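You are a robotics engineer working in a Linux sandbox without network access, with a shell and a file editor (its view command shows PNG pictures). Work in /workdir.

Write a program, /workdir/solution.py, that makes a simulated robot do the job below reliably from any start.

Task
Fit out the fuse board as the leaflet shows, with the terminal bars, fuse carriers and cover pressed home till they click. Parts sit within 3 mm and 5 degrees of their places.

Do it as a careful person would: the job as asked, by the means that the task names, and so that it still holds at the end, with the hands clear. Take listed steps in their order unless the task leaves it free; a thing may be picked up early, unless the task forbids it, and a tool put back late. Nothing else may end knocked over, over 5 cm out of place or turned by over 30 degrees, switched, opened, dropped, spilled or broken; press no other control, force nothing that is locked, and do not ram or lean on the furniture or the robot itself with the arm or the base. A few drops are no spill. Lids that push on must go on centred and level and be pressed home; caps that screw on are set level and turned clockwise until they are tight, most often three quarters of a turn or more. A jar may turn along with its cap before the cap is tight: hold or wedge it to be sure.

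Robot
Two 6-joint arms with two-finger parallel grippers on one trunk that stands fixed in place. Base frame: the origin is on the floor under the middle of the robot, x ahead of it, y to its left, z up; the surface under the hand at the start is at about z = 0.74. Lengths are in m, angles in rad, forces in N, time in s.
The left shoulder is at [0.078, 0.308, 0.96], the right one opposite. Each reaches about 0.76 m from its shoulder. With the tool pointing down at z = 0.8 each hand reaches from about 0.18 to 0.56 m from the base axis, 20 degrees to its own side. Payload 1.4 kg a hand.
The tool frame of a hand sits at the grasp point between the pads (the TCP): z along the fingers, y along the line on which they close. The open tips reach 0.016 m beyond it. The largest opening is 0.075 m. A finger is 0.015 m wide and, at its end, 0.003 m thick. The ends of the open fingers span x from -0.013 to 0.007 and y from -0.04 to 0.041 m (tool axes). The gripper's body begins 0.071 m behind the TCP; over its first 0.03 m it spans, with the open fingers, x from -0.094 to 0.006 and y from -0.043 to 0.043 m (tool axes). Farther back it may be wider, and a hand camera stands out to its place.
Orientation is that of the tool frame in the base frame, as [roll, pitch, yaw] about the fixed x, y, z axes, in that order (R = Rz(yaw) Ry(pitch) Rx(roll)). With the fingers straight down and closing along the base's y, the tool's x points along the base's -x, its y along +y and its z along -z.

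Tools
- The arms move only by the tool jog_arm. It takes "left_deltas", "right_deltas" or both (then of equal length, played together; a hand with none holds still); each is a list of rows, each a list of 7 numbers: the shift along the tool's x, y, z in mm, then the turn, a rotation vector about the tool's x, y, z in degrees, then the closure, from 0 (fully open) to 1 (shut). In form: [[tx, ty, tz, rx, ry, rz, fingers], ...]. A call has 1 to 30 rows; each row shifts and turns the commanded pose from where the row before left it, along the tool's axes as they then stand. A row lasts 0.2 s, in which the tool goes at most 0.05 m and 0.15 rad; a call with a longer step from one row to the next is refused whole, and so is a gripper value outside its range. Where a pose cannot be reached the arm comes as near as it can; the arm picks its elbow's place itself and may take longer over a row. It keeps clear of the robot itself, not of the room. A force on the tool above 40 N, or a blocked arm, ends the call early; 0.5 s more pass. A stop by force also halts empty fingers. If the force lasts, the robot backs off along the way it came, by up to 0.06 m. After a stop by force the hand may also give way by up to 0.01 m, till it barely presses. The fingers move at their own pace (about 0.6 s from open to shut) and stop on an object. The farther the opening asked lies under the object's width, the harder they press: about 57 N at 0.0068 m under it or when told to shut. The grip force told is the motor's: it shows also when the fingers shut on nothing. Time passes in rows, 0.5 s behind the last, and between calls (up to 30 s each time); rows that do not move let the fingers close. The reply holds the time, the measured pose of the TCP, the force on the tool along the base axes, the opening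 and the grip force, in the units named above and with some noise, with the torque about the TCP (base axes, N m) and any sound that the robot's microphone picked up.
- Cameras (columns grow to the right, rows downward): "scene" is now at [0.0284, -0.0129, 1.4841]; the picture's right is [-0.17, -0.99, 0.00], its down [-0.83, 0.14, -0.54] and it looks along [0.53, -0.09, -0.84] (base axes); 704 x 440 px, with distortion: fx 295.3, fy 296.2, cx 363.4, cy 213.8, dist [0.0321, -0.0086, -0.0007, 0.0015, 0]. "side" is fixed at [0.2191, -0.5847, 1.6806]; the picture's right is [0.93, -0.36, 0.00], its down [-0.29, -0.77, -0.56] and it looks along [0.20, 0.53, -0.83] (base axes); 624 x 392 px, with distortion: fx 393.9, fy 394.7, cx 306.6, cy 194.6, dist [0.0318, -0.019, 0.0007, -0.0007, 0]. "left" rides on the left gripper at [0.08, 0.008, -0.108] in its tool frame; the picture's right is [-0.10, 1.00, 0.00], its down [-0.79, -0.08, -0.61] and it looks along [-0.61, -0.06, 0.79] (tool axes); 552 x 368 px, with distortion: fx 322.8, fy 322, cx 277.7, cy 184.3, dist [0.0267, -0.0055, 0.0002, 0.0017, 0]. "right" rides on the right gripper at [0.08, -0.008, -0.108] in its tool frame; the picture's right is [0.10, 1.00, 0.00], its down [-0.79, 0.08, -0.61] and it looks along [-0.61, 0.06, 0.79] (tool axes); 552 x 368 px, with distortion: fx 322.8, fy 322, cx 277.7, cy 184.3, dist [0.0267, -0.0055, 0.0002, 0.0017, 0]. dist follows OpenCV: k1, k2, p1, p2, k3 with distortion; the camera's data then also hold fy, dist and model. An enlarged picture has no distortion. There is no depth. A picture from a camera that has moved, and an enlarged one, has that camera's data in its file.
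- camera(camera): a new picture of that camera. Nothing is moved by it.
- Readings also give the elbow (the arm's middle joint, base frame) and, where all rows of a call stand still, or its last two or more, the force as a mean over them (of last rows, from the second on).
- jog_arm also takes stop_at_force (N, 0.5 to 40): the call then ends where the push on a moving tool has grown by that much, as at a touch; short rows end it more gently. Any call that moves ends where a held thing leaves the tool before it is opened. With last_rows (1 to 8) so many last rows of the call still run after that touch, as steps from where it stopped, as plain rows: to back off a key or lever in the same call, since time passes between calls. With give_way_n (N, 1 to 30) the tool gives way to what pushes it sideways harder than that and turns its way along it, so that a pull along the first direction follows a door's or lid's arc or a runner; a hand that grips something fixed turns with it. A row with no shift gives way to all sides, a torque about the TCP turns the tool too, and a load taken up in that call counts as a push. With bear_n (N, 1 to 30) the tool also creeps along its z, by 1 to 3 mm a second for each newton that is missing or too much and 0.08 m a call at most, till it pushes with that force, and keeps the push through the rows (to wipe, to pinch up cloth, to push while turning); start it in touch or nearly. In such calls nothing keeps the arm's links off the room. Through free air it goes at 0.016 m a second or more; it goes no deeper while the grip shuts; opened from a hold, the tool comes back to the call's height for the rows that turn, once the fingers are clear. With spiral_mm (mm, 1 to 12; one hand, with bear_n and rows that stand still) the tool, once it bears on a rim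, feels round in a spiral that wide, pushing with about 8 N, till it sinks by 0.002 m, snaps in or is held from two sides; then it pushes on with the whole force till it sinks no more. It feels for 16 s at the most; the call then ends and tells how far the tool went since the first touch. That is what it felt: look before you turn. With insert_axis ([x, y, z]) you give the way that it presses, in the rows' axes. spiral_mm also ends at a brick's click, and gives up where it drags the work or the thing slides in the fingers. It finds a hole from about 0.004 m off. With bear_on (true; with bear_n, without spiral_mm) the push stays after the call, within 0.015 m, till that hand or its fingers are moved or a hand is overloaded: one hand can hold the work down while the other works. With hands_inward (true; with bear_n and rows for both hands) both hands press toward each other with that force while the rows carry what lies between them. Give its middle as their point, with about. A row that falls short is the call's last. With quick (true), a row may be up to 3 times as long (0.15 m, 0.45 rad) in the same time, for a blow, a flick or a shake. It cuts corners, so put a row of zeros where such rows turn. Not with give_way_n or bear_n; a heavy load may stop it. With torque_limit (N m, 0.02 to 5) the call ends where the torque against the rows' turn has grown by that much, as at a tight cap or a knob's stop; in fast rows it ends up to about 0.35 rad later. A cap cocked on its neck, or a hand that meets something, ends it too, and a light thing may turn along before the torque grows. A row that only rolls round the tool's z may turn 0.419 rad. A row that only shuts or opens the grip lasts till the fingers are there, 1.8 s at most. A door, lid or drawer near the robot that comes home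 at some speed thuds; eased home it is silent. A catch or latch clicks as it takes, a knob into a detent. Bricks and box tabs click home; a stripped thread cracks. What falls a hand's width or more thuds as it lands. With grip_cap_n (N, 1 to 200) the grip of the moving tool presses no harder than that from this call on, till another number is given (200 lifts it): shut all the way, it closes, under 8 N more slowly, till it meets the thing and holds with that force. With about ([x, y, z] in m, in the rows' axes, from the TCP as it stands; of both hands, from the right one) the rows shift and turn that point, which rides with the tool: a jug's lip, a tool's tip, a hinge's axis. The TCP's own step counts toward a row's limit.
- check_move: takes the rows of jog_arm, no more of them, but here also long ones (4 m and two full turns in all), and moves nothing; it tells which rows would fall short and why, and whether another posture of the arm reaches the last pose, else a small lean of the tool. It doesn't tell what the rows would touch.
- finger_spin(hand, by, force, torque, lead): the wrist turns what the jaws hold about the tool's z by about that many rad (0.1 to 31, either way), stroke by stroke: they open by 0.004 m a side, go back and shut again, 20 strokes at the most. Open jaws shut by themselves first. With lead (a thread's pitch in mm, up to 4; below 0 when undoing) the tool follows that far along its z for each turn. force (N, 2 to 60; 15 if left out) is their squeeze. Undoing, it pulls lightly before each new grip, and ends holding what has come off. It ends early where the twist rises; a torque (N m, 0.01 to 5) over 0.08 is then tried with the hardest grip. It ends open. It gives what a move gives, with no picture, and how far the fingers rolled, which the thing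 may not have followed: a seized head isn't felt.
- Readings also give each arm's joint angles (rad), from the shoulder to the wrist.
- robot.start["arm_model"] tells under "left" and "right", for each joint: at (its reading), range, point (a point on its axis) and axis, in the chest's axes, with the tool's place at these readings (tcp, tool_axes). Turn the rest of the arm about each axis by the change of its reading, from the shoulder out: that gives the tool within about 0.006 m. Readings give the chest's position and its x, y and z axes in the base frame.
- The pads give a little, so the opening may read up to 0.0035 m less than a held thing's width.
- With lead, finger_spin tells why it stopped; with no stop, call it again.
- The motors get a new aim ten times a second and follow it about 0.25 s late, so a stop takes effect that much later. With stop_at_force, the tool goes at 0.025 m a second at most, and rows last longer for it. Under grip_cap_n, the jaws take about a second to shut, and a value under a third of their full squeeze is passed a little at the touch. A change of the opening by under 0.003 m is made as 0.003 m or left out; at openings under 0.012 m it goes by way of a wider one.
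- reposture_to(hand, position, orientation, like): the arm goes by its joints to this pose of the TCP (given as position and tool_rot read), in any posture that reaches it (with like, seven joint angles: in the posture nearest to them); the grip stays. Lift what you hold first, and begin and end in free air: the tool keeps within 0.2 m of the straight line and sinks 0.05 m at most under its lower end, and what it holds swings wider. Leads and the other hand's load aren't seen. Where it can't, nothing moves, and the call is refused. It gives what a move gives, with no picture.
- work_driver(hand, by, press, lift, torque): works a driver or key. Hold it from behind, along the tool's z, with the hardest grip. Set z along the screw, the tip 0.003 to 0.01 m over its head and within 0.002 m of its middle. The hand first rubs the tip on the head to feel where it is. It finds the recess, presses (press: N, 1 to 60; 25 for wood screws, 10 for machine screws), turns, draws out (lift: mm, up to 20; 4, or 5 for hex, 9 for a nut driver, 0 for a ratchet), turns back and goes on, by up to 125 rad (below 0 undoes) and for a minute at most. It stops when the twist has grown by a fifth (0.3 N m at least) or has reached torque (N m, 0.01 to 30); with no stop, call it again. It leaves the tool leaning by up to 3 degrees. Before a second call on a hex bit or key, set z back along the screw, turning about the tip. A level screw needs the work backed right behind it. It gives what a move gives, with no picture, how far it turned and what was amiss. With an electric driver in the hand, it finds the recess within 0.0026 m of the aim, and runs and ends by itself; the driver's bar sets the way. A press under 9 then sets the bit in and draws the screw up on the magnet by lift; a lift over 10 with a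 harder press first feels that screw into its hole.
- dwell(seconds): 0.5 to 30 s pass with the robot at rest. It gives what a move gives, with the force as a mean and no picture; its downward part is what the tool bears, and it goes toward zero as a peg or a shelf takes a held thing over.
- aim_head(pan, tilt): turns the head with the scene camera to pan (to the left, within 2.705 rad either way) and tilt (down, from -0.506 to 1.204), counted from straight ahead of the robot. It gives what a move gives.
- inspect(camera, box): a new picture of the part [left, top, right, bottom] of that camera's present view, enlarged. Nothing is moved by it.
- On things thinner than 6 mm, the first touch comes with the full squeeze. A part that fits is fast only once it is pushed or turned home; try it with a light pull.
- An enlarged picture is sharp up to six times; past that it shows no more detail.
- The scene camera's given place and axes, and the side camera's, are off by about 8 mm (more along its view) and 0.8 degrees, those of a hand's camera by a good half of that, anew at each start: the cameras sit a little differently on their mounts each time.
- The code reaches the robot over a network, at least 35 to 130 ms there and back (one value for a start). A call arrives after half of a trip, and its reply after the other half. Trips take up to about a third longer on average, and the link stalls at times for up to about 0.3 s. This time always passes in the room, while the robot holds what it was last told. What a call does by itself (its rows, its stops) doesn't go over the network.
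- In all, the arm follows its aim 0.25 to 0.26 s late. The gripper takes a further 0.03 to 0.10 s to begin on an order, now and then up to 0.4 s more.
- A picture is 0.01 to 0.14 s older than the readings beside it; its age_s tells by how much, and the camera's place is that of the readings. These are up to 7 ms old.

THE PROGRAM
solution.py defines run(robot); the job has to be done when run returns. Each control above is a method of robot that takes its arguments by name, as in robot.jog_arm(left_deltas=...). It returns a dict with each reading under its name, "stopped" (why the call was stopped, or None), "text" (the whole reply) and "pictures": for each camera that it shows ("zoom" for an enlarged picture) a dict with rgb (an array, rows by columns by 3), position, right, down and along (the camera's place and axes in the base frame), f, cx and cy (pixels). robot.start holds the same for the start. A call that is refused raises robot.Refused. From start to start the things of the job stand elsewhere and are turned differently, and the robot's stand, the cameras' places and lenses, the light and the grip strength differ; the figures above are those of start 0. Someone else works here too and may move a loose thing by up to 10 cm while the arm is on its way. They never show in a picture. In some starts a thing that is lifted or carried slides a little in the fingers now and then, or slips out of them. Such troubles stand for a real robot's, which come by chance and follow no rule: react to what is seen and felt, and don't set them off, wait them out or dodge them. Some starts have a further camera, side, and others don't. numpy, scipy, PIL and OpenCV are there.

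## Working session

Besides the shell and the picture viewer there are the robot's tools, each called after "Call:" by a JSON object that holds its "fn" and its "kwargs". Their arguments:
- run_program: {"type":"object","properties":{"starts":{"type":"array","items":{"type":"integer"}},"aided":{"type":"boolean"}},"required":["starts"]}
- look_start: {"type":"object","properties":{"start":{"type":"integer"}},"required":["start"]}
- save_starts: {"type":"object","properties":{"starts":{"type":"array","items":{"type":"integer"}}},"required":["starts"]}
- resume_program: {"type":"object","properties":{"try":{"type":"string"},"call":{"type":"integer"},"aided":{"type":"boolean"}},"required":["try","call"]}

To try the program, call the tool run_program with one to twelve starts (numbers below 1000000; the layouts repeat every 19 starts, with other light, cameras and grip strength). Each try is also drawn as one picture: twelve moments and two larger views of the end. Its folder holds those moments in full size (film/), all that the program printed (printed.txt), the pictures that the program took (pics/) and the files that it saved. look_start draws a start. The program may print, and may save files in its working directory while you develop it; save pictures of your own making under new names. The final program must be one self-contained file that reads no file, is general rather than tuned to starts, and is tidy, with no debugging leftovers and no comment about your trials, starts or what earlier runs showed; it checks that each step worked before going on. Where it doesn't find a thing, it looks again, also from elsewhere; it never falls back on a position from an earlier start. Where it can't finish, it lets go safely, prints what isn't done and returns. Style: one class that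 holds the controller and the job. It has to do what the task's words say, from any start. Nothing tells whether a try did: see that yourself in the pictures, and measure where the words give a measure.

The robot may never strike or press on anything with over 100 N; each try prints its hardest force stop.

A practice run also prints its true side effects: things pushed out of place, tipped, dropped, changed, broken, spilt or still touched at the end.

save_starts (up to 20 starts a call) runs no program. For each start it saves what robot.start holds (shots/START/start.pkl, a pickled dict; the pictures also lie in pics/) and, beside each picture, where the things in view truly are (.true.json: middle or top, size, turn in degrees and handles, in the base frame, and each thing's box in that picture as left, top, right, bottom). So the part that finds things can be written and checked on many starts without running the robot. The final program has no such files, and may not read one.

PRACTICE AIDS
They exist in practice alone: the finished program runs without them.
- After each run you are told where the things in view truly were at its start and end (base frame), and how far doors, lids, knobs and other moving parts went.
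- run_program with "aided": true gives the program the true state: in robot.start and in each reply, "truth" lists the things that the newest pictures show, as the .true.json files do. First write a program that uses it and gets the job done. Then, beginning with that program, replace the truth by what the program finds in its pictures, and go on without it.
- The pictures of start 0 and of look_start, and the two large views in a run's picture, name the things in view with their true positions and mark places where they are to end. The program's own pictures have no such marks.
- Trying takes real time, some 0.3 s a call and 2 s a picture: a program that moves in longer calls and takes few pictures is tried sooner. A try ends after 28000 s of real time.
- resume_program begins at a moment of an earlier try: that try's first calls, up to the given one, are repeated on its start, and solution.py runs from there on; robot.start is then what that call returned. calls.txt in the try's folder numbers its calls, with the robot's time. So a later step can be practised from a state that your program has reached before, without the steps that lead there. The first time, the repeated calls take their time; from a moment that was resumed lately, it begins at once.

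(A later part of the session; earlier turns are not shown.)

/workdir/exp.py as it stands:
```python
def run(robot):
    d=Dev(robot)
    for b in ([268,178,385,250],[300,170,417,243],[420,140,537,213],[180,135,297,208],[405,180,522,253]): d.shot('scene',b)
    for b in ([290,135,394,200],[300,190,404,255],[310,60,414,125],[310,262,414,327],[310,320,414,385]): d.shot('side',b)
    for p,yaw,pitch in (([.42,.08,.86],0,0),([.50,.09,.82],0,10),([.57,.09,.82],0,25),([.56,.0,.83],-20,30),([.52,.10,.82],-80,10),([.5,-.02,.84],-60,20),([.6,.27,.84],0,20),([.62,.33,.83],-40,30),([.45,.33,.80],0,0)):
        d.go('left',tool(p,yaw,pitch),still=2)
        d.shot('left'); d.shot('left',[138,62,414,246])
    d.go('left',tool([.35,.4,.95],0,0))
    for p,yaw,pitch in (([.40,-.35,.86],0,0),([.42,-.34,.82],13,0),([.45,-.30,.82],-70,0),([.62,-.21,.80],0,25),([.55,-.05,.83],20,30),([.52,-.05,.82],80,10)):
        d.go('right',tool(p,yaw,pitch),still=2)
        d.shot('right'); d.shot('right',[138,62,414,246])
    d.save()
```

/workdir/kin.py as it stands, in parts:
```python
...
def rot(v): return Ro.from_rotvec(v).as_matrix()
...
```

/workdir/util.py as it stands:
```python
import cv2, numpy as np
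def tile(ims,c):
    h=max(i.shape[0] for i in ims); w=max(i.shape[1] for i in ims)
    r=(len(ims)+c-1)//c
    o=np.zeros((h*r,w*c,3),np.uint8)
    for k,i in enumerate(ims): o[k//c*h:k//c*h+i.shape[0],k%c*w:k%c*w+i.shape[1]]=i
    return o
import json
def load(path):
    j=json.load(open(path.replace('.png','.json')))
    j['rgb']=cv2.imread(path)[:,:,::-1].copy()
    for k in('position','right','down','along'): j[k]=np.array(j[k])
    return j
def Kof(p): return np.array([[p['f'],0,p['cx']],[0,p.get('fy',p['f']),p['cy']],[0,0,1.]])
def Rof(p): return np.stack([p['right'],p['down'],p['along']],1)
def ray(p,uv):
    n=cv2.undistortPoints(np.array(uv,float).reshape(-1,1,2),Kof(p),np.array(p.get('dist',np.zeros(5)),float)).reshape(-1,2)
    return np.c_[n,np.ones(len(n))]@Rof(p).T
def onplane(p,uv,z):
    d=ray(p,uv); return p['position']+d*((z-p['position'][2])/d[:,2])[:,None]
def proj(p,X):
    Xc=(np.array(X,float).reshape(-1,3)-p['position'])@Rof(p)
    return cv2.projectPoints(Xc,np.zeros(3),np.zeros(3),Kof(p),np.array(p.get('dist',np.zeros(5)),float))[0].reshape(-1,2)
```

View /workdir/tmp/a.png

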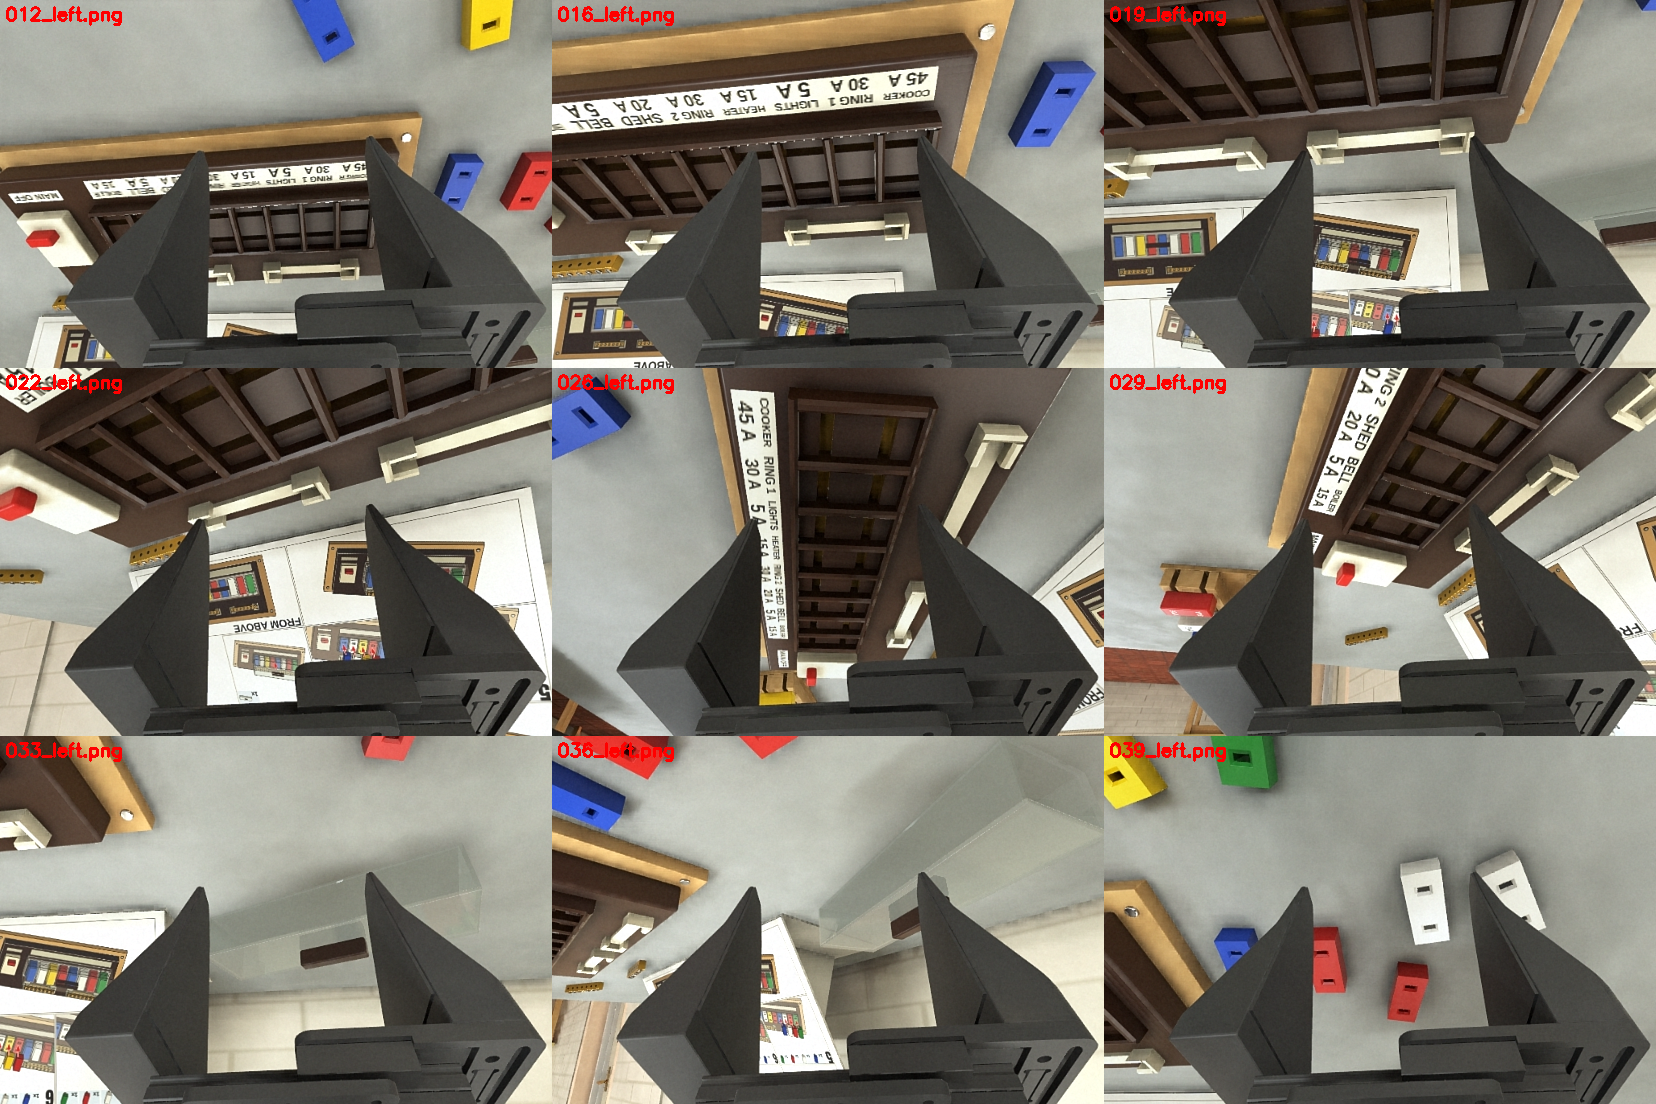

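View /workdir/tmp/b.png

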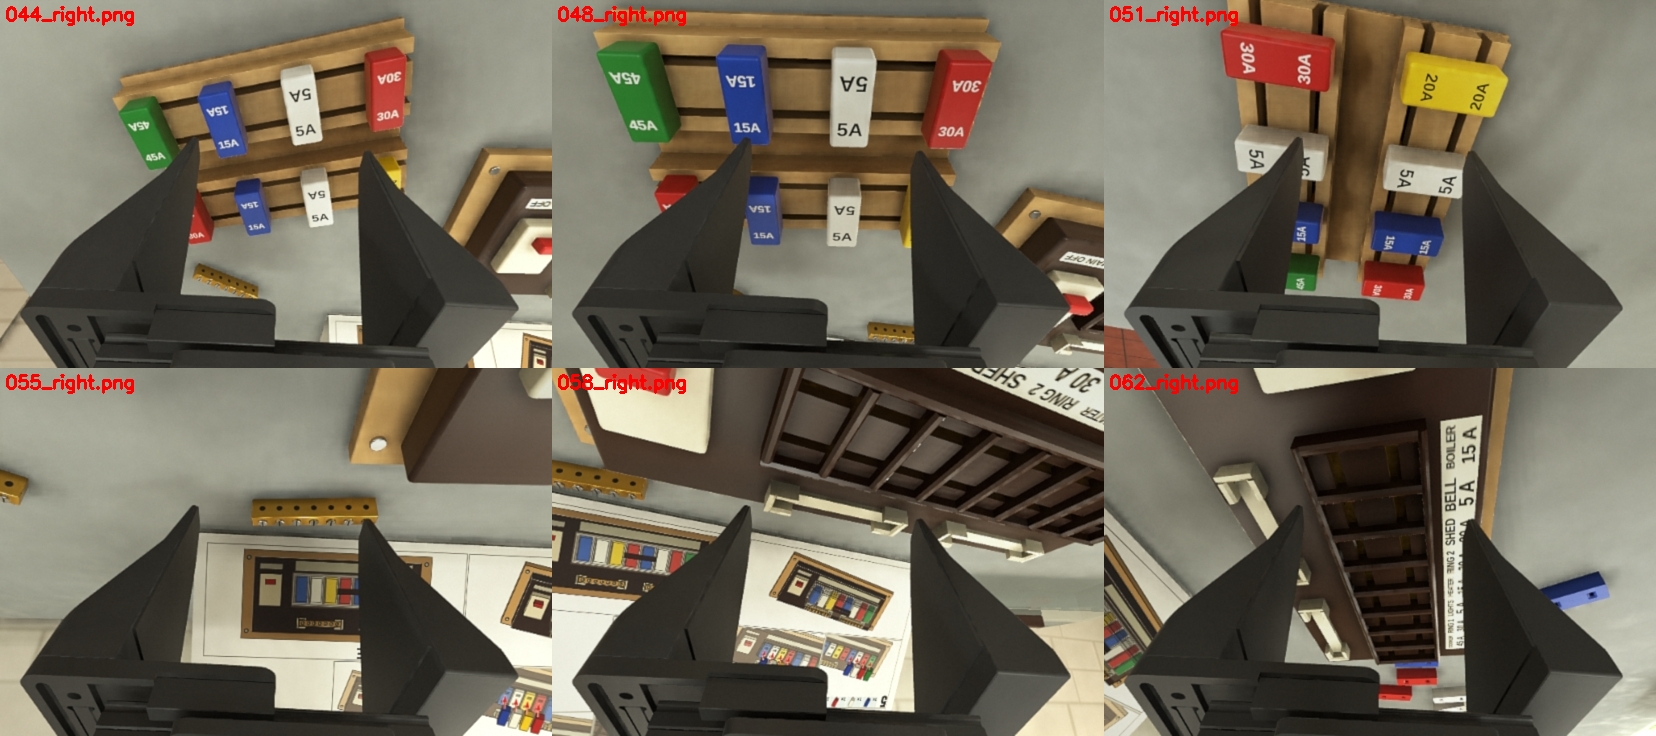

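```bash
cd /workdir; python3 -c "
from util import *
R='runs/005_start0/pics/'
cv2.imwrite('tmp/a.png',tile([cv2.imread(R+f'{i:03d}_zoom.png') for i in (1,3,4,6,7,9)],2))
cv2.imwrite('tmp/b.png',tile([cv2.imread(R+f'{i:03d}_zoom.png') for i in (17,20,23,27,56,63)],3))
"
```

```text
(no output)
```

View /workdir/tmp/a.png

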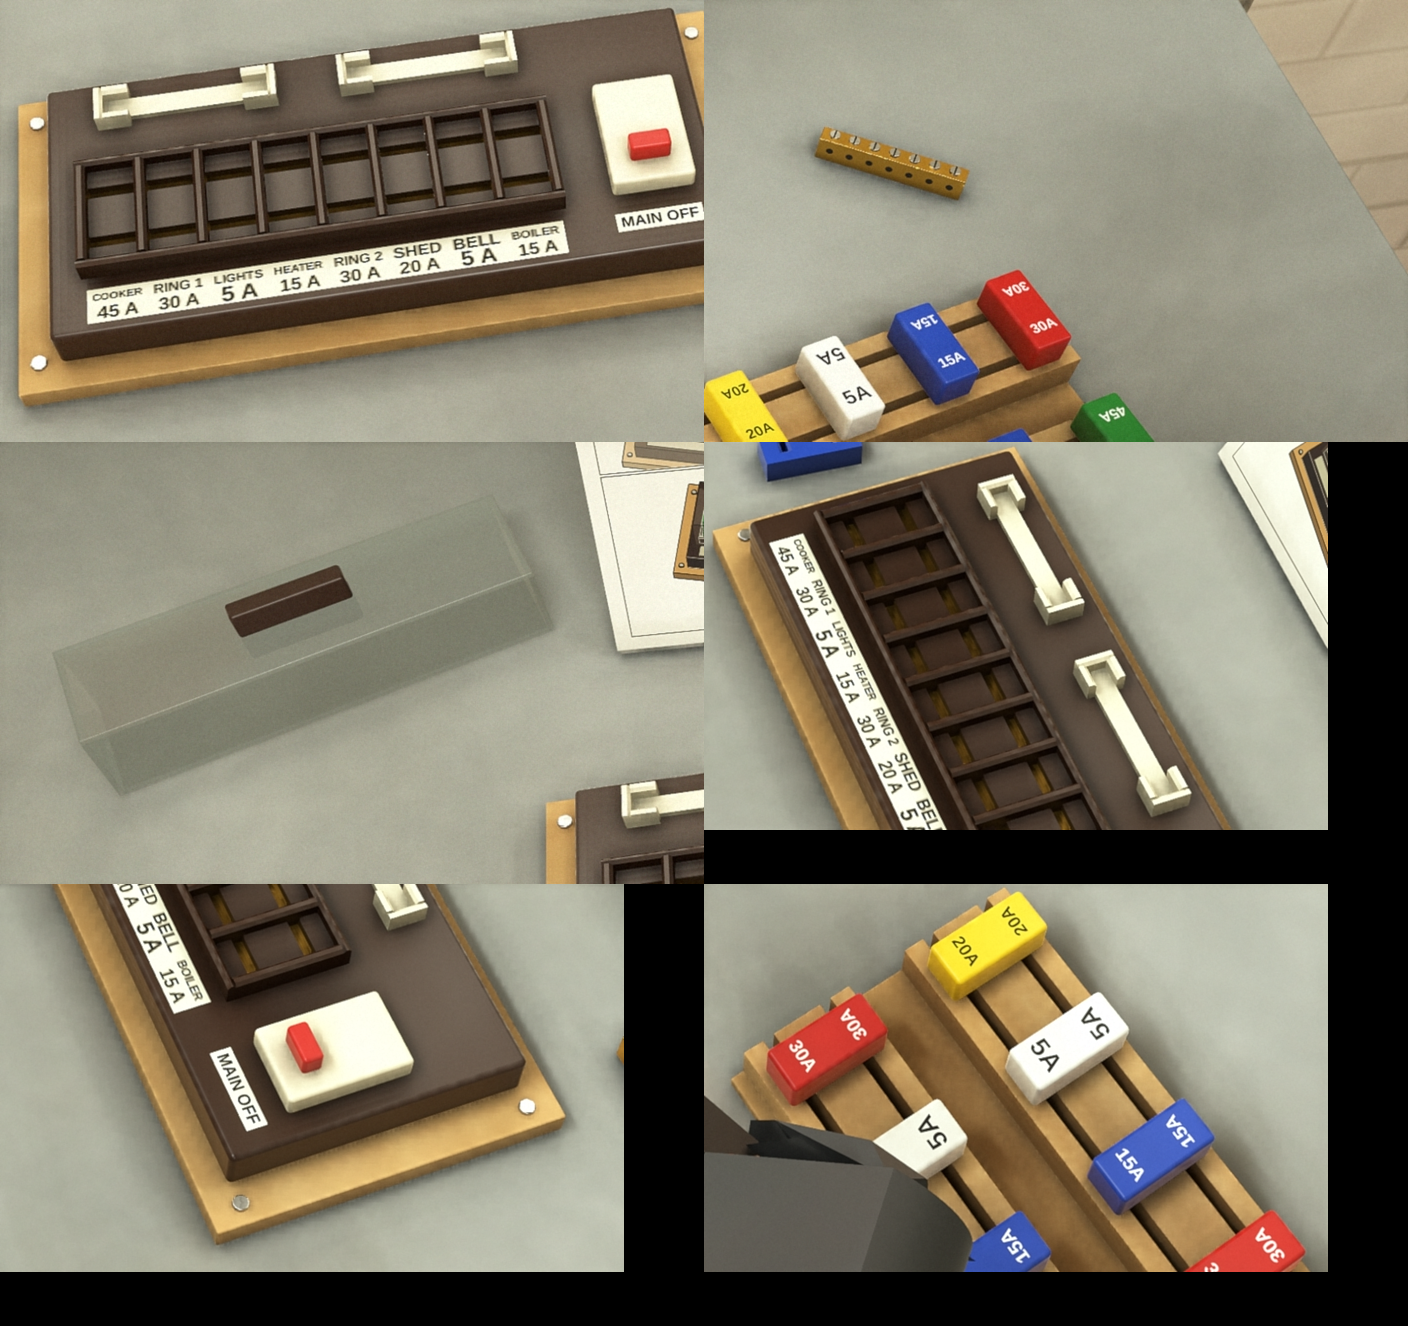

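View /workdir/tmp/b.png

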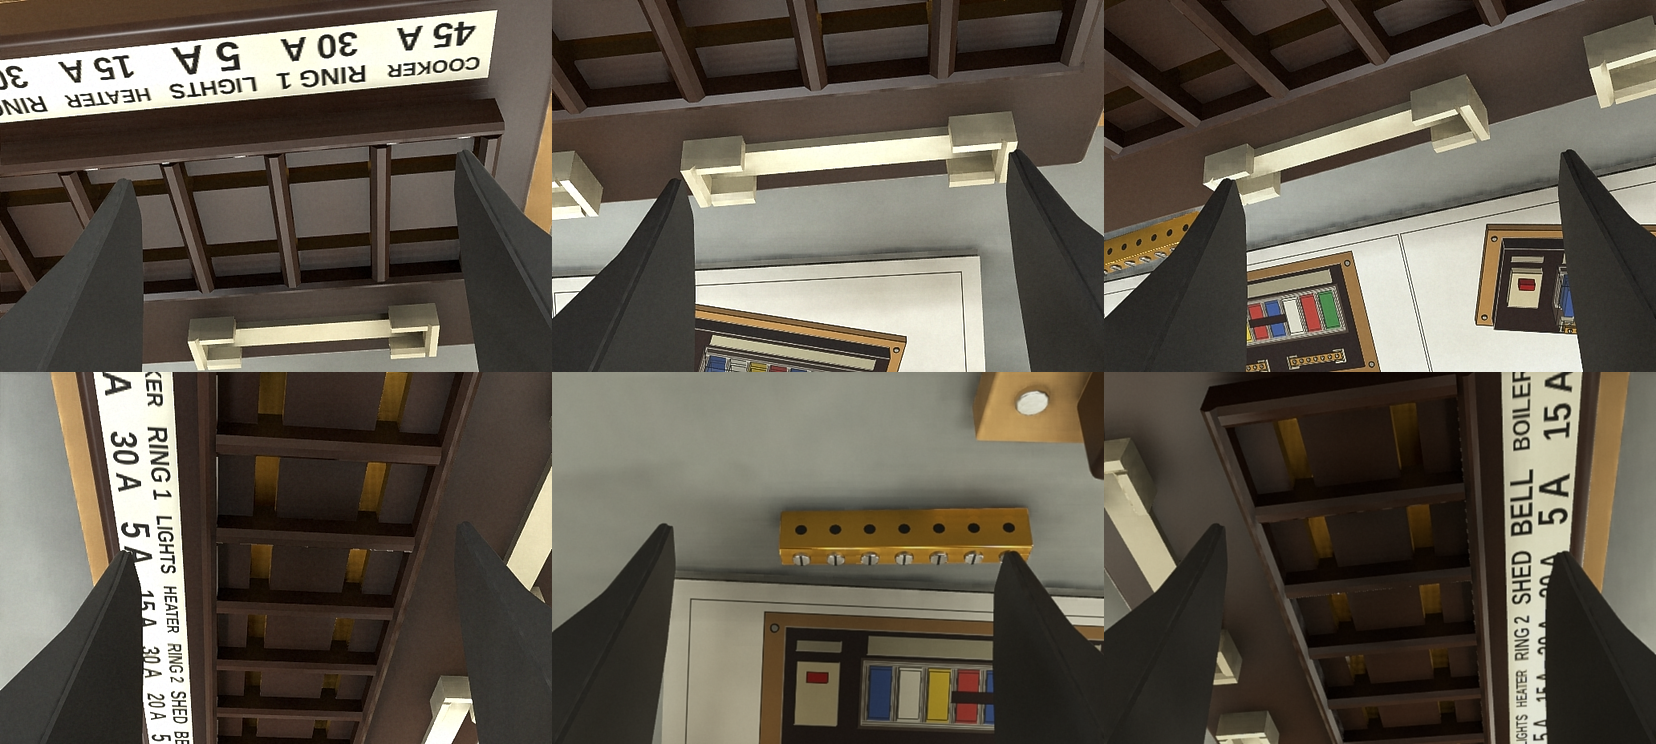

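```bash
cd /workdir; cat > tmp/tri.py <<'EOF'
import sys; sys.path.insert(0,'/workdir')
from util import *
from kin import *
np.set_printoptions(precision=1,suppress=True,linewidth=200)
R='runs/005_start0/pics/'
A=load(R+'001_zoom.png');B=load(R+'006_zoom.png');C=load(R+'007_zoom.png');D=load('runs/002_start0/pics/006_zoom.png')
b=lambda u,v:(B,(u-704,v-442)); c=lambda u,v:(C,(u,v-884)); a=lambda u,v:(A,(u,v)); d=lambda u,v:(D,(u,v))
pts={'screwFL':[a(39,362),b(744,535)],'screwBR':[a(691,33),c(527,1106)],'screwFR':[d(635,293),c(241,1202)],
'baseFR':[d(657,316),c(216,1233)],'baseBR':[d(598,93),c(565,1116)],
'hFL':[a(53,337),b(752,521)],'hBL':[a(49,94),b(1015,450)],'hBR':[a(672,9),c(524,1062)],'hFR':[d(619,280),c(229,1161)],
'fFL':[a(76,262),b(815,511)],'fBL':[a(74,162),b(925,483)],'fFR':[a(565,192),c(226,987)],'fBR':[a(547,97),c(350,952)],
'lBL':[a(87,289),b(805,534)],'lFL':[a(87,323),b(770,542)],'lBR':[a(566,221),c(211,1003)],'lFR':[a(569,252),c(176,1013)],
'c1BL':[a(94,87),b(1016,474)],'c1FL':[a(94,113),b(977,485)],'c1FR':[a(277,92),b(1043,612)],'c1BR':[a(274,63),b(1084,601)],
'c2BL':[a(336,55),b(1112,650)],'c2FL':[a(339,82),b(1074,661)],'c2FR':[a(518,60),b(1148,805)],'c2BR':[a(515,31),b(1191,793)],
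'sFL':[a(612,188),c(254,1027)],'sBL':[a(591,85),c(379,991)],'sFR':[a(695,177),c(290,1103)],'sBR':[a(673,74),c(412,1063)]}
# calibrate both cameras on the true part centres
tr=json.load(open('shots/0/pics/000_scene.true.json'))['things']
names=list(pts)
def cam(p,x):
    q=dict(p); o=x[:6] if p is A or p is D else x[6:12]
    Rr=rot(o[3:]); q['position']=p['position']+o[:3]
    for k in('right','down','along'): q[k]=Rr@p[k]
    return q
def res(x):
    r=[x[:3]/.008,x[3:6]/.014,x[6:9]/.008,x[9:12]/.014]
    for i,n in enumerate(names):
        for p,uv in pts[n]: r.append((proj(cam(p,x),x[12+3*i:15+3*i])[0]-uv)/1.5)
    return np.concatenate(r)
x=np.r_[np.zeros(12),np.concatenate([onplane(pts[n][0][0],[pts[n][0][1]],.77)[0] for n in names])]
s=least_squares(res,x); x=s.x; print(s.cost,x[:12]*1000)
P={n:x[12+3*i:15+3*i] for i,n in enumerate(names)}
o=(P['screwFL']+P['screwBR'])/2; X=P['lFR']-P['lFL'];X/=np.linalg.norm(X); Y=P['hBL']+P['hBR']-P['hFL']-P['hFR'];Y-=X*(X@Y);Y/=np.linalg.norm(Y);M=np.stack([X,Y,np.cross(X,Y)])
print(o*1000,M*100)
for n in names: print(n,M@(P[n]-o)*1000)
EOF
python3 tmp/tri.py
```

```text
16.50224708901153 [ 2.6 -0.2 -3.   6.1 -3.4 -2.6 -2.6  0.2  3.  -0.7  6.7  7.1]
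[528.8  -2.1 757.3] [[   0.1 -100.    -1.2]
 [ 100.     0.2   -1.7]
 [   1.7   -1.2  100. ]]
screwFL [-168.4  -69.8   -0.9]
screwBR [168.4  69.8   0.9]
screwFR [167.2 -69.3  -0.9]
baseFR [176.5 -85.2  -3. ]
baseBR [178.5  83.8   0.4]
hFL [-157.5  -70.    20.6]
hBL [-158.6   74.4   17.2]
hBR [157.2  69.6  22.3]
hFR [155.7 -71.7  19. ]
fFL [-143.1  -41.3   33.9]
fBL [-143.6   17.9   31.2]
fFR [ 82.4 -43.2  35.6]
fBR [83.4 17.  32.5]
lBL [-141.6  -47.1   20. ]
lFL [-141.9  -65.7   20.7]
lBR [ 81.2 -49.4  22.3]
lFR [ 79.8 -65.7  20.7]
c1BL [-133.5   63.1   30.5]
c1FL [-132.3   41.9   34.2]
c1FR [-44.8  38.8  36.2]
c1BR [-45.4  60.5  33.4]
c2BL [-14.9  61.6  31.7]
c2FL [-14.7  42.   33.4]
c2FR [73.2 39.  35.3]
c2BR [74.3 59.7 34.4]
sFL [104.4 -39.7  31. ]
sBL [106.1  21.2  31.4]
sFR [144.5 -39.8  30. ]
sBR [146.3  17.8  35. ]
```

Call:
{"fn": "save_starts", "kwargs": {"starts": [19,20,38,39,100]}}

```text
shots/19: start.pkl, pics/000_scene.true.json, pics/000_right.true.json, pics/000_left.true.json, pics/000_side.true.json
shots/20: start.pkl, pics/000_scene.true.json, pics/000_right.true.json, pics/000_left.true.json, pics/000_side.true.json
shots/38: start.pkl, pics/000_scene.true.json, pics/000_right.true.json, pics/000_left.true.json, pics/000_side.true.json
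shots/39: start.pkl, pics/000_scene.true.json, pics/000_right.true.json, pics/000_left.true.json, pics/000_side.true.json
shots/100: start.pkl, pics/000_scene.true.json, pics/000_right.true.json, pics/000_left.true.json, pics/000_side.true.json
```

```bash
cd /workdir; python3 -c "
import json,pickle
for i in (0,19,38,1,20,39,5,100):
    t=json.load(open(f'shots/{i}/pics/000_scene.true.json'))['things']
    s=pickle.load(open(f'shots/{i}/start.pkl','rb'))
    print(i,[(x['centre'],x['yaw']) for x in t if x['name'].startswith('green')],s['left_position'],s['right_position'],s['chest position'],list(s['pictures']),s['pictures']['left']['f'],s['pictures']['scene']['f'])
import numpy as np
for i in range(19):
    s=pickle.load(open(f'shots/{i}/start.pkl','rb'))
    p=s['pictures']['left']; 
    from kin import *
    R=Ro.from_euler('xyz',s['left_tool_rot']).as_matrix()
    print(i,s['left_position'],np.round(s['left_tool_rot'],1),s['right_position'],np.round(s['right_tool_rot'],1),s['pictures']['scene']['position'],s['pictures']['scene']['f'],p['f'],p['rgb'].shape[:2],np.round(R.T@(p['position']-s['left_position']),3),np.round(R.T@p['along'],2),len(s['pictures']))
"
```

```text
0 [([0.379, 0.273, 0.747], -100.0), ([0.429, -0.437, 0.767], -77.0)] [0.2867, 0.4276, 0.979] [0.2323, -0.4922, 1.0073] [0.0, 0.0002, 0.9601] ['scene', 'right', 'left', 'side'] 322.8 295.3
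19 [([0.379, 0.273, 0.747], -100.0), ([0.429, -0.437, 0.767], -77.0)] [0.2852, 0.4267, 0.9792] [0.2333, -0.4926, 0.9788] [0.0001, 0.0001, 0.96] ['scene', 'right', 'left', 'side'] 322.8 303.8
38 [([0.379, 0.273, 0.747], -100.0), ([0.429, -0.437, 0.767], -77.0)] [0.2869, 0.4276, 0.9788] [0.3407, -0.2, 0.9796] [0.0, 0.0002, 0.96] ['scene', 'right', 'left', 'side'] 322.8 353.6
1 [([0.368, 0.201, 0.747], -81.0), ([0.43, -0.413, 0.767], -84.0)] [0.2907, 0.4163, 0.9778] [0.2234, -0.5045, 0.9805] [0.0002, 0.0, 0.96] ['scene', 'right', 'left', 'side'] 322.8 337.5
20 [([0.368, 0.201, 0.747], -81.0), ([0.43, -0.413, 0.767], -84.0)] [0.2898, 0.4157, 0.9775] [0.2232, -0.5005, 0.979] [-0.0001, 0.0001, 0.9601] ['scene', 'right', 'left', 'side'] 322.8 322.2
39 [([0.368, 0.201, 0.747], -81.0), ([0.43, -0.413, 0.767], -84.0)] [0.2894, 0.4153, 0.9774] [0.3326, -0.2112, 0.9798] [-0.0, 0.0001, 0.96] ['scene', 'right', 'left', 'side'] 322.8 345.7
5 [([0.36, 0.224, 0.747], -67.0), ([0.399, -0.423, 0.767], -88.0)] [0.2858, 0.4258, 0.9751] [0.2343, -0.4987, 0.9791] [0.0002, -0.0001, 0.9602] ['scene', 'right', 'left', 'side'] 322.8 370.7
100 [([0.36, 0.224, 0.747], -67.0), ([0.399, -0.423, 0.767], -88.0)] [0.2853, 0.4255, 0.975] [0.2339, -0.4986, 0.9792] [0.0, 0.0001, 0.9599] ['scene', 'right', 'left', 'side'] 322.8 318.3
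0 [0.2867, 0.4276, 0.979] [ 3.1  0.  -3.1] [0.2323, -0.4922, 1.0073] [-3.1  0.   3.1] [ 0.0284 -0.0129  1.4841] 295.3 322.8 (368, 552) [ 0.079  0.007 -0.107] [-0.61 -0.06  0.79] 4
1 [0.2907, 0.4163, 0.9778] [ 3.1 -0.  -3.1] [0.2234, -0.5045, 0.9805] [-3.1  0.   3.1] [0.0274 0.0085 1.4825] 337.5 322.8 (368, 552) [ 0.08   0.008 -0.107] [-0.61 -0.06  0.79] 4
2 [0.2858, 0.4262, 0.9785] [ 3.1  0.  -3.1] [0.2317, -0.4936, 1.0078] [-3.1  0.   3.1] [ 0.0307 -0.009   1.486 ] 358.0 322.8 (368, 552) [ 0.08   0.008 -0.106] [-0.61 -0.06  0.79] 4
3 [0.29, 0.421, 0.9793] [ 3.1  0.  -3.1] [0.2271, -0.4994, 0.979] [-3.1 -0.   3.1] [ 0.0278 -0.0023  1.4825] 306.4 322.8 (368, 552) [ 0.079  0.008 -0.108] [-0.61 -0.06  0.79] 4
4 [0.2877, 0.4268, 1.0073] [ 3.1  0.  -3.1] [0.2318, -0.495, 1.0124] [-3.1  0.   3.1] [ 0.0282 -0.0036  1.4829] 310.7 322.8 (368, 552) [ 0.08   0.007 -0.107] [-0.61 -0.06  0.79] 4
5 [0.2858, 0.4258, 0.9751] [ 3.1 -0.  -3.1] [0.2343, -0.4987, 0.9791] [-3.1  0.   3.1] [0.0279 0.0022 1.4825] 370.7 322.8 (368, 552) [ 0.08   0.007 -0.107] [-0.61 -0.06  0.79] 4
6 [0.2857, 0.432, 0.9787] [ 3.1 -0.  -3.1] [0.2338, -0.491, 1.0327] [-3.1  0.   3.1] [0.0309 0.0044 1.4858] 293.5 322.8 (368, 552) [ 0.08   0.008 -0.107] [-0.61 -0.06  0.79] 4
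7 [0.2812, 0.4316, 0.9787] [ 3.1 -0.   3.1] [0.2387, -0.4881, 1.0194] [-3.1  0.   3.1] [ 3.0500e-02 -2.0000e-04  1.4853e+00] 296.7 322.8 (368, 552) [ 0.079  0.008 -0.108] [-0.61 -0.06  0.79] 4
8 [0.2853, 0.4338, 0.9793] [ 3.1  0.  -3.1] [0.2363, -0.4902, 1.0062] [-3.1  0.   3.1] [0.0252 0.0134 1.481 ] 314.4 322.8 (368, 552) [ 0.079  0.008 -0.107] [-0.61 -0.06  0.79] 4
9 [0.2858, 0.428, 0.9785] [ 3.1  0.  -3.1] [0.2328, -0.4925, 0.9787] [-3.1  0.   3.1] [2.9700e-02 1.4000e-03 1.4844e+00] 317.0 322.8 (368, 552) [ 0.081  0.007 -0.106] [-0.61 -0.06  0.79] 4
10 [0.2789, 0.4363, 0.9767] [ 3.1  0.  -3.1] [0.2412, -0.4853, 0.9792] [-3.1  0.   3.1] [ 0.0278 -0.0037  1.4825] 290.7 322.8 (368, 552) [ 0.079  0.008 -0.108] [-0.61 -0.06  0.79] 4
11 [0.2876, 0.4235, 0.9788] [ 3.1  0.  -3.1] [0.3135, -0.2384, 0.9797] [ 3.1 -0.  -3.1] [ 0.0264 -0.0032  1.4811] 337.2 322.8 (368, 552) [ 0.08   0.009 -0.107] [-0.61 -0.06  0.79] 4
12 [0.2895, 0.4207, 0.9773] [ 3.1  0.  -3.1] [0.2288, -0.5014, 0.9792] [-3.1  0.   3.1] [ 3.3600e-02 -8.0000e-04  1.4887e+00] 326.7 322.8 (368, 552) [ 0.081  0.009 -0.107] [-0.61 -0.06  0.79] 4
13 [0.2892, 0.4187, 0.9777] [ 3.1 -0.  -3.1] [0.2269, -0.5011, 0.9796] [-3.1  0.   3.1] [ 0.0362 -0.0104  1.493 ] 317.4 322.8 (368, 552) [ 0.08   0.007 -0.107] [-0.61 -0.06  0.79] 4
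14 [0.2885, 0.4232, 0.9777] [ 3.1  0.  -3.1] [0.2307, -0.502, 0.9799] [-3.1  0.   3.1] [ 0.0344 -0.0033  1.4898] 359.5 322.8 (368, 552) [ 0.079  0.008 -0.108] [-0.61 -0.06  0.79] 4
15 [0.2868, 0.4263, 0.9789] [ 3.1  0.  -3.1] [0.2312, -0.4936, 0.9797] [-3.1  0.   3.1] [ 0.0158 -0.0103  1.4727] 369.4 322.8 (368, 552) [ 0.08   0.007 -0.108] [-0.61 -0.06  0.79] 4
16 [0.2714, 0.0353, 0.9806] [-3.1  0.   3.1] [0.2261, -0.5037, 1.0095] [-3.1  0.   3.1] [ 0.0328 -0.0098  1.4885] 273.9 322.8 (368, 552) [ 0.079  0.008 -0.107] [-0.61 -0.06  0.79] 4
17 [0.3182, 0.0979, 0.9801] [-3.1  0.   3.1] [0.2283, -0.5027, 1.0117] [-3.1  0.   3.1] [ 0.03   -0.0058  1.4849] 358.2 322.8 (368, 552) [ 0.08   0.009 -0.108] [-0.61 -0.06  0.79] 4
18 [0.284, 0.4351, 0.9785] [ 3.1 -0.  -3.1] [0.2375, -0.4899, 1.0271] [-3.1  0.   3.1] [ 0.0357 -0.0039  1.4915] 307.4 322.8 (368, 552) [ 0.079  0.007 -0.107] [-0.61 -0.06  0.79] 4
```

```bash
cd /workdir
cat > vis.py <<'EOF'
import cv2
import numpy as np
from scipy.spatial.transform import Rotation

def turn(v):
    return Rotation.from_rotvec(v).as_matrix()

def frame(p=(0, 0, 0), R=None):
    T = np.eye(4)
    T[:3, 3] = p
    if R is not None:
        T[:3, :3] = R
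    return T

def inv(T):
    return frame(-T[:3, :3].T @ T[:3, 3], T[:3, :3].T)

def apply(T, pts):
    return np.asarray(pts, float) @ T[:3, :3].T + T[:3, 3]

def exp(x):
    return frame(x[:3], turn(x[3:]))

def log(T):
    return np.r_[T[:3, 3], Rotation.from_matrix(T[:3, :3]).as_rotvec()]

def skew(v):
    return np.array([[0, -v[2], v[1]], [v[2], 0, -v[0]], [-v[1], v[0], 0]])

def adjoint(T):
    A = np.zeros((6, 6))
    A[:3, :3] = A[3:, 3:] = T[:3, :3]
    A[:3, 3:] = skew(T[:3, 3]) @ T[:3, :3]
    return A

def spread(shift, angle, T=None):
    s = np.r_[np.broadcast_to(shift, 3), np.radians(np.broadcast_to(angle, 3))]
    A = np.eye(6) if T is None else adjoint(T)
    return A @ np.diag(s ** 2) @ A.T

TABLE = np.array([155, 160, 152.])

class View:
    def __init__(self, pic):
        rgb = pic["rgb"]
        self.f, self.cx, self.cy = pic["f"], pic["cx"], pic["cy"]
        if "dist" in pic:
            K = np.array([[pic["f"], 0, pic["cx"]], [0, pic["fy"], pic["cy"]], [0, 0, 1.]])
            N = K.copy(); N[1, 1] = pic["f"]
            maps = cv2.initUndistortRectifyMap(K, np.array(pic["dist"], float), None, N, rgb.shape[1::-1], cv2.CV_32FC1)
            rgb = cv2.remap(rgb, *maps, cv2.INTER_CUBIC, borderMode=cv2.BORDER_REPLICATE)
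        self.raw = rgb
        self.rgb = cv2.GaussianBlur(rgb.astype(np.float32), (0, 0), 0.7)
        self.h, self.w = rgb.shape[:2]
        R = Rotation.from_matrix(np.stack([pic["right"], pic["down"], pic["along"]], 1)).as_matrix()
        self.told = frame(np.array(pic["position"]) * 1000, R)
        self.free = np.ones((self.h, self.w), np.uint8)

    def project(self, P):
        z = np.maximum(P[..., 2], 1.0)
        return np.stack([self.f * P[..., 0] / z + self.cx, self.f * P[..., 1] / z + self.cy], -1)

    def rays(self, uv):
        uv = np.asarray(uv, float)
        return np.stack([(uv[..., 0] - self.cx) / self.f, (uv[..., 1] - self.cy) / self.f, np.ones(uv.shape[:-1])], -1)

    def sample(self, uv, img=None):
        uv = uv.astype(np.float32)
        return cv2.remap(self.rgb if img is None else img, uv[..., 0], uv[..., 1], cv2.INTER_LINEAR, borderMode=cv2.BORDER_REPLICATE)

    def usable(self, uv, margin=2):
        u, v = np.round(uv[..., 0]).astype(int), np.round(uv[..., 1]).astype(int)
        ok = (u >= margin) & (u < self.w - margin) & (v >= margin) & (v < self.h - margin)
        return ok & (self.free[np.clip(v, 0, self.h - 1), np.clip(u, 0, self.w - 1)] > 0)

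EDGES = np.array([(a, b, c, i, j) for a, b, c in ((0, 1, 2), (1, 2, 0), (2, 0, 1)) for i in (0, 1) for j in (0, 1)])

class Solid:
    """boxes: (x0,x1,y0,y1,z0,z1, colour, radius, weight)"""
    def __init__(self, boxes):
        b = np.array([x[:6] for x in boxes], float)
        self.span = b.reshape(-1, 3, 2)
        self.colour = np.array([x[6] for x in boxes], float)
        self.radius = np.array([x[7] for x in boxes], float)
        self.weight = np.array([x[8] for x in boxes], float)

    def cast(self, T, rays):
        Ti = inv(T)
        d = rays @ Ti[:3, :3].T
        d = np.where(np.abs(d) < 1e-9, 1e-9, d)
        t0 = (self.span[None, :, :, 0] - Ti[:3, 3]) / d[:, None]
        t1 = (self.span[None, :, :, 1] - Ti[:3, 3]) / d[:, None]
        near, far = np.minimum(t0, t1), np.maximum(t0, t1).min(2)
        depth = near.max(2)
        depth = np.where((depth <= far) & (depth > 0), depth, np.inf)
        box = depth.argmin(1)
        n = np.arange(len(d))
        return depth[n, box], box, near[n, box].argmax(1)

def look_up(scene, rays):
    depth = np.full(len(rays), np.inf); colour = np.tile(TABLE, (len(rays), 1)); face = np.full(len(rays), 2); who = np.full(len(rays), -1)
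    for k, (solid, T) in enumerate(scene):
        d, box, axis = solid.cast(T, rays)
        hit = d < depth
        depth[hit], colour[hit], face[hit], who[hit] = d[hit], solid.colour[box[hit]], axis[hit], 1000 * k + box[hit]
    return depth, colour, face, who

def outline(view, solid, T, others=(), gap=4.0, creases=True):
    eye = inv(T)[:3, 3]
    rows = []
    for k in np.flatnonzero(solid.weight > 0):
        s = solid.span[k]
        for e, (a, b, c, i, j) in enumerate(EDGES):
            fb, fc = (eye[b] - s[b, i]) * (2 * i - 1) > 0, (eye[c] - s[c, j]) * (2 * j - 1) > 0
            if not (fb or fc) or (fb and fc and (solid.radius[k] > 0.6 or not creases)):
                continue
            r = solid.radius[k]
            t = np.linspace(s[a, 0] + r, s[a, 1] - r, 60)
            P = np.empty((60, 3)); P[:, a], P[:, b], P[:, c] = t, s[b, i], s[c, j]
            C = apply(T, P)
            uv = view.project(C)
            seen = (C[:, 2] > 10) & (np.abs(uv[:, 0] - view.w / 2) < view.w * .6) & (np.abs(uv[:, 1] - view.h / 2) < view.h * .6)
            run = np.r_[0, np.cumsum(np.linalg.norm(np.diff(uv, axis=0), axis=1) * (seen[1:] & seen[:-1]))]
            n = int((run[-1] - 3) / gap + 0.7)
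            if n < 1:
                continue
            at = np.interp(1.5 + (np.arange(n) + 0.5) * (run[-1] - 3) / n, run, t)
            rows.append(np.c_[np.full(n, k), np.full(n, e), at])
    if not rows:
        return None
    rows = np.vstack(rows)
    k, e = rows[:, 0].astype(int), rows[:, 1].astype(int)
    a, b, c, i, j = EDGES[e].T
    n = np.arange(len(k))
    P = np.zeros((len(k), 3)); D = np.zeros_like(P); inward = np.zeros_like(P)
    P[n, a], P[n, b], P[n, c], D[n, a] = rows[:, 2], solid.span[k, b, i], solid.span[k, c, j], 1
    inward[n, b], inward[n, c] = 1 - 2 * i, 1 - 2 * j
    C = apply(T, P)
    uv = view.project(C)
    tangent = view.project(apply(T, P + 0.1 * D)) - uv
    tangent /= np.linalg.norm(tangent, axis=1)[:, None] + 1e-12
    normal = np.c_[-tangent[:, 1], tangent[:, 0]]
    scene = [(solid, T), *others]
    sides = [look_up(scene, view.rays(uv + s * normal)) for s in (-0.3, 0.3)]
    wide = [look_up(scene, view.rays(uv + s * normal)) for s in (-2.0, 2.0)]
    ok = view.usable(uv) & ((sides[0][3] == k) | (sides[1][3] == k))
    ok &= np.minimum(sides[0][0], sides[1][0]) > C[:, 2] * (1 - 4 / view.f) - 0.3
    ok &= (sides[0][1] == wide[0][1]).all(1) & (sides[1][1] == wide[1][1]).all(1)
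    step = wide[1][1] * np.where(wide[1][2] == 2, 1, .8)[:, None] - wide[0][1] * np.where(wide[0][2] == 2, 1, .8)[:, None]
    same = (wide[0][1] == wide[1][1]).all(1)
    ok &= ~same | ((wide[0][2] != wide[1][2]) & creases)
    r = solid.radius[k][:, None]
    out = np.cross(D, P - eye)
    out /= np.linalg.norm(out, axis=1)[:, None]
    out *= -np.sign((out * inward).sum(1))[:, None]
    P = P + r * (inward + out)
    return {key: v[ok] for key, v in dict(P=P, D=D, step=step, same=same, weight=solid.weight[k], box=k, edge=e).items()}

def normals(view, T, o):
    uv = view.project(apply(T, o["P"]))
    t = view.project(apply(T, o["P"] + 0.1 * o["D"])) - uv
    t /= np.linalg.norm(t, axis=1)[:, None] + 1e-12
    return uv, t, np.c_[-t[:, 1], t[:, 0]]

def measure(view, T, o, reach):
    uv, t, n = normals(view, T, o)
    s = np.arange(-reach - 2, reach + 2.1, 0.5)
    pts = uv[:, None] + s[None, :, None] * n[:, None]
    prof = sum(view.sample(pts + k * t[:, None]) for k in (-1.2, 0, 1.2)) / 3
    grad = prof[:, 4:] - prof[:, :-4]
    s = s[2:-2]
    want = o["step"] / (np.linalg.norm(o["step"], axis=1)[:, None] + 1e-6)
    size = np.linalg.norm(grad, axis=2)
    resp = np.where(o["same"][:, None], size, (grad * want[:, None]).sum(2))
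    resp = resp * view.usable(pts[:, 2:-2], 1)
    peak = np.zeros_like(resp, bool)
    peak[:, 1:-1] = (resp[:, 1:-1] >= resp[:, :-2]) & (resp[:, 1:-1] > resp[:, 2:]) & (resp[:, :-2] != 0) & (resp[:, 2:] != 0)
    score = np.sqrt(np.maximum(resp, 0)) * (resp / (size + 1e-6)) * peak * np.exp(-0.5 * (s / (0.8 * reach + 1)) ** 2)
    m = np.clip(score.argmax(1), 1, len(s) - 2)
    r = np.arange(len(m))
    a, b, c = resp[r, m - 1], resp[r, m], resp[r, m + 1]
    off = s[m] + 0.5 * np.clip(0.5 * (a - c) / np.minimum(a - 2 * b + c, -1e-6), -1, 1)
    strength = np.where(score[r, m] > 0, b, 0)
    return uv + off[:, None] * n, n, np.clip((strength - 5) / 25, 0, 1)

def pixel_jacobian(view, T, P):
    C = apply(T, P)
    A = np.zeros((len(P), 2, 3))
    A[:, 0, 0] = A[:, 1, 1] = view.f / C[:, 2]
    A[:, :, 2] = -view.f * C[:, :2] / C[:, 2:] ** 2
    A = A @ T[:3, :3]
    return view.project(C), np.concatenate([A, np.cross(P[:, None], A)], 2)

def fit(view, solid, T0, cov, others=(), reaches=(12, 8, 5, 3, 2, 2), T=None, creases=True):
    T = T0.copy() if T is None else T
    info = np.linalg.inv(cov)
    for reach in reaches:
        o = outline(view, solid, T, others, creases=creases and reach <= 3)
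        if o is None or len(o["P"]) < 8:
            return T, 0.0, cov
        found, n, strength = measure(view, T, o, reach)
        for it in range(5):
            uv, J = pixel_jacobian(view, T, o["P"])
            r, J = ((found - uv) * n).sum(1), (J * n[:, :, None]).sum(1)
            scale = max(0.5, reach * (0.6 - 0.09 * it))
            w = strength * o["weight"] / (1 + (r / scale) ** 2) ** 2 / (4 * scale ** 2)
            H = (J.T * w) @ J + info
            T = T @ exp(np.linalg.solve(H, J.T @ (w * r) - info @ log(inv(T0) @ T)))
    good = (np.abs(r) < 1.2) & (strength > 0.1)
    return T, good[~o["same"]].mean(), np.linalg.inv(H)
EOF
cat > visdev.py <<'EOF'
from vis import *
from util import load, tile
def draw(view,items,zoom=1,gain=1.0,gap=3):
    im=np.clip(255*(view.raw[:,:,::-1]/255.)**gain,0,255).astype(np.uint8)
    im=cv2.resize(im,None,fx=zoom,fy=zoom,interpolation=cv2.INTER_CUBIC)
    for k,(s,T) in enumerate(items):
        o=outline(view,s,T,[x for j,x in enumerate(items) if j!=k],gap=gap)
        if o is None: continue
        for (u,v),sm in zip(view.project(apply(T,o['P'])),o['same']):
            u,v=int(round((u+.5)*zoom-.5)),int(round((v+.5)*zoom-.5))
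            if 0<=u<im.shape[1] and 0<=v<im.shape[0]: im[v,u]=(255,255,0) if sm else (255,0,255)
    return im
EOF
cat > tmp/geo.py <<'EOF'
import sys; sys.path.insert(0,'/workdir')
from visdev import *
WOOD,DARK,CREAM,PAPER,RED,BRASS=(185,145,85),(75,58,52),(225,220,185),(240,238,215),(200,40,35),(95,70,20)
G0=dict(bx=180,by=85,bz=12,hx=160,hy=72,hz=34,hyc=0,fx=-30,fw=115,fy=-12,fh=30,fz=46,lx=-30,lw=112,ly0=-66,ly1=-48,
  c1=-90,c2=30,cw=45,cy=51,ch=10.5,cz=47,ct=4,cl=16,cf=3,cfw=6,sx=126,sw=21,sy=-10,sh=30,sz=45,mx=126,mw=22,my0=-61,my1=-50)
def board(g):
    g=type('G',(),g)
    B=[(-g.bx,g.bx,-g.by,g.by,0,g.bz,WOOD,0,1),(-g.hx,g.hx,g.hyc-g.hy,g.hyc+g.hy,g.bz-3,g.hz,DARK,2,1),
       (g.lx-g.lw,g.lx+g.lw,g.ly0,g.ly1,g.hz,g.hz+.1,PAPER,0,1),(g.mx-g.mw,g.mx+g.mw,g.my0,g.my1,g.hz,g.hz+.1,PAPER,0,1),
       (g.sx-g.sw,g.sx+g.sw,g.sy-g.sh,g.sy+g.sh,g.hz-3,g.sz,CREAM,2,1),
       (g.fx-g.fw,g.fx+g.fw,g.fy-g.fh,g.fy+g.fh,g.hz,g.fz,(45,30,25),0,.3)]
    for c in (g.c1,g.c2):
        B.append((c-g.cw+g.ct,c+g.cw-g.ct,g.cy-g.cfw,g.cy+g.cfw,g.hz,g.hz+g.cf,CREAM,0,1))
        for s in(-1,1):
            B.append((*sorted((c+s*g.cw,c+s*(g.cw-g.ct))),g.cy-g.ch,g.cy+g.ch,g.hz,g.cz,CREAM,0,1))
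            for t in(-1,1):
                B.append((*sorted((c+s*(g.cw-g.ct),c+s*(g.cw-g.cl))),*sorted((g.cy+t*g.ch,g.cy+t*(g.ch-g.ct))),g.hz,g.cz,CREAM,0,1))
    return Solid(B)
TB=frame([528.8,-2.1,742],turn([0,0,-np.pi/2]))
if __name__=='__main__':
    R='runs/005_start0/pics/'
    S=board(G0); ims=[]
    for f in ('001_zoom','006_zoom','012_left','026_left'):
        v=View(load(R+f+'.png'))
        T0=inv(v.told)@TB
        T,q,C=fit(v,S,T0,spread(15,4),reaches=(25,18,12,8,5,3,2,2))
        print(f,q,np.round(log(inv(TB)@v.told@T),3))
        ims.append(draw(v,[(S,T)],1,.7))
    cv2.imwrite('tmp/a.png',tile(ims,2))
EOF
time python3 tmp/geo.py
```

```text
001_zoom 0.5846560846560847 [ 2.948e+00 -2.001e+00 -4.550e-01 -3.000e-03 -6.000e-03 -2.000e-03]
006_zoom 0.1 [ 0.126 -2.131  1.497  0.026 -0.011 -0.015]
012_left 0.49266503667481665 [-4.1090e+00  1.3096e+01 -4.9920e+00  8.0000e-03  2.6000e-02  1.4000e-02]
026_left 0.2334963325183374 [ 7.5980e+00  7.5000e-02 -1.4039e+01 -2.3000e-02 -2.6000e-02 -1.1000e-02]
real	0m1.521s
user	0m1.564s
sys	0m0.087s
```

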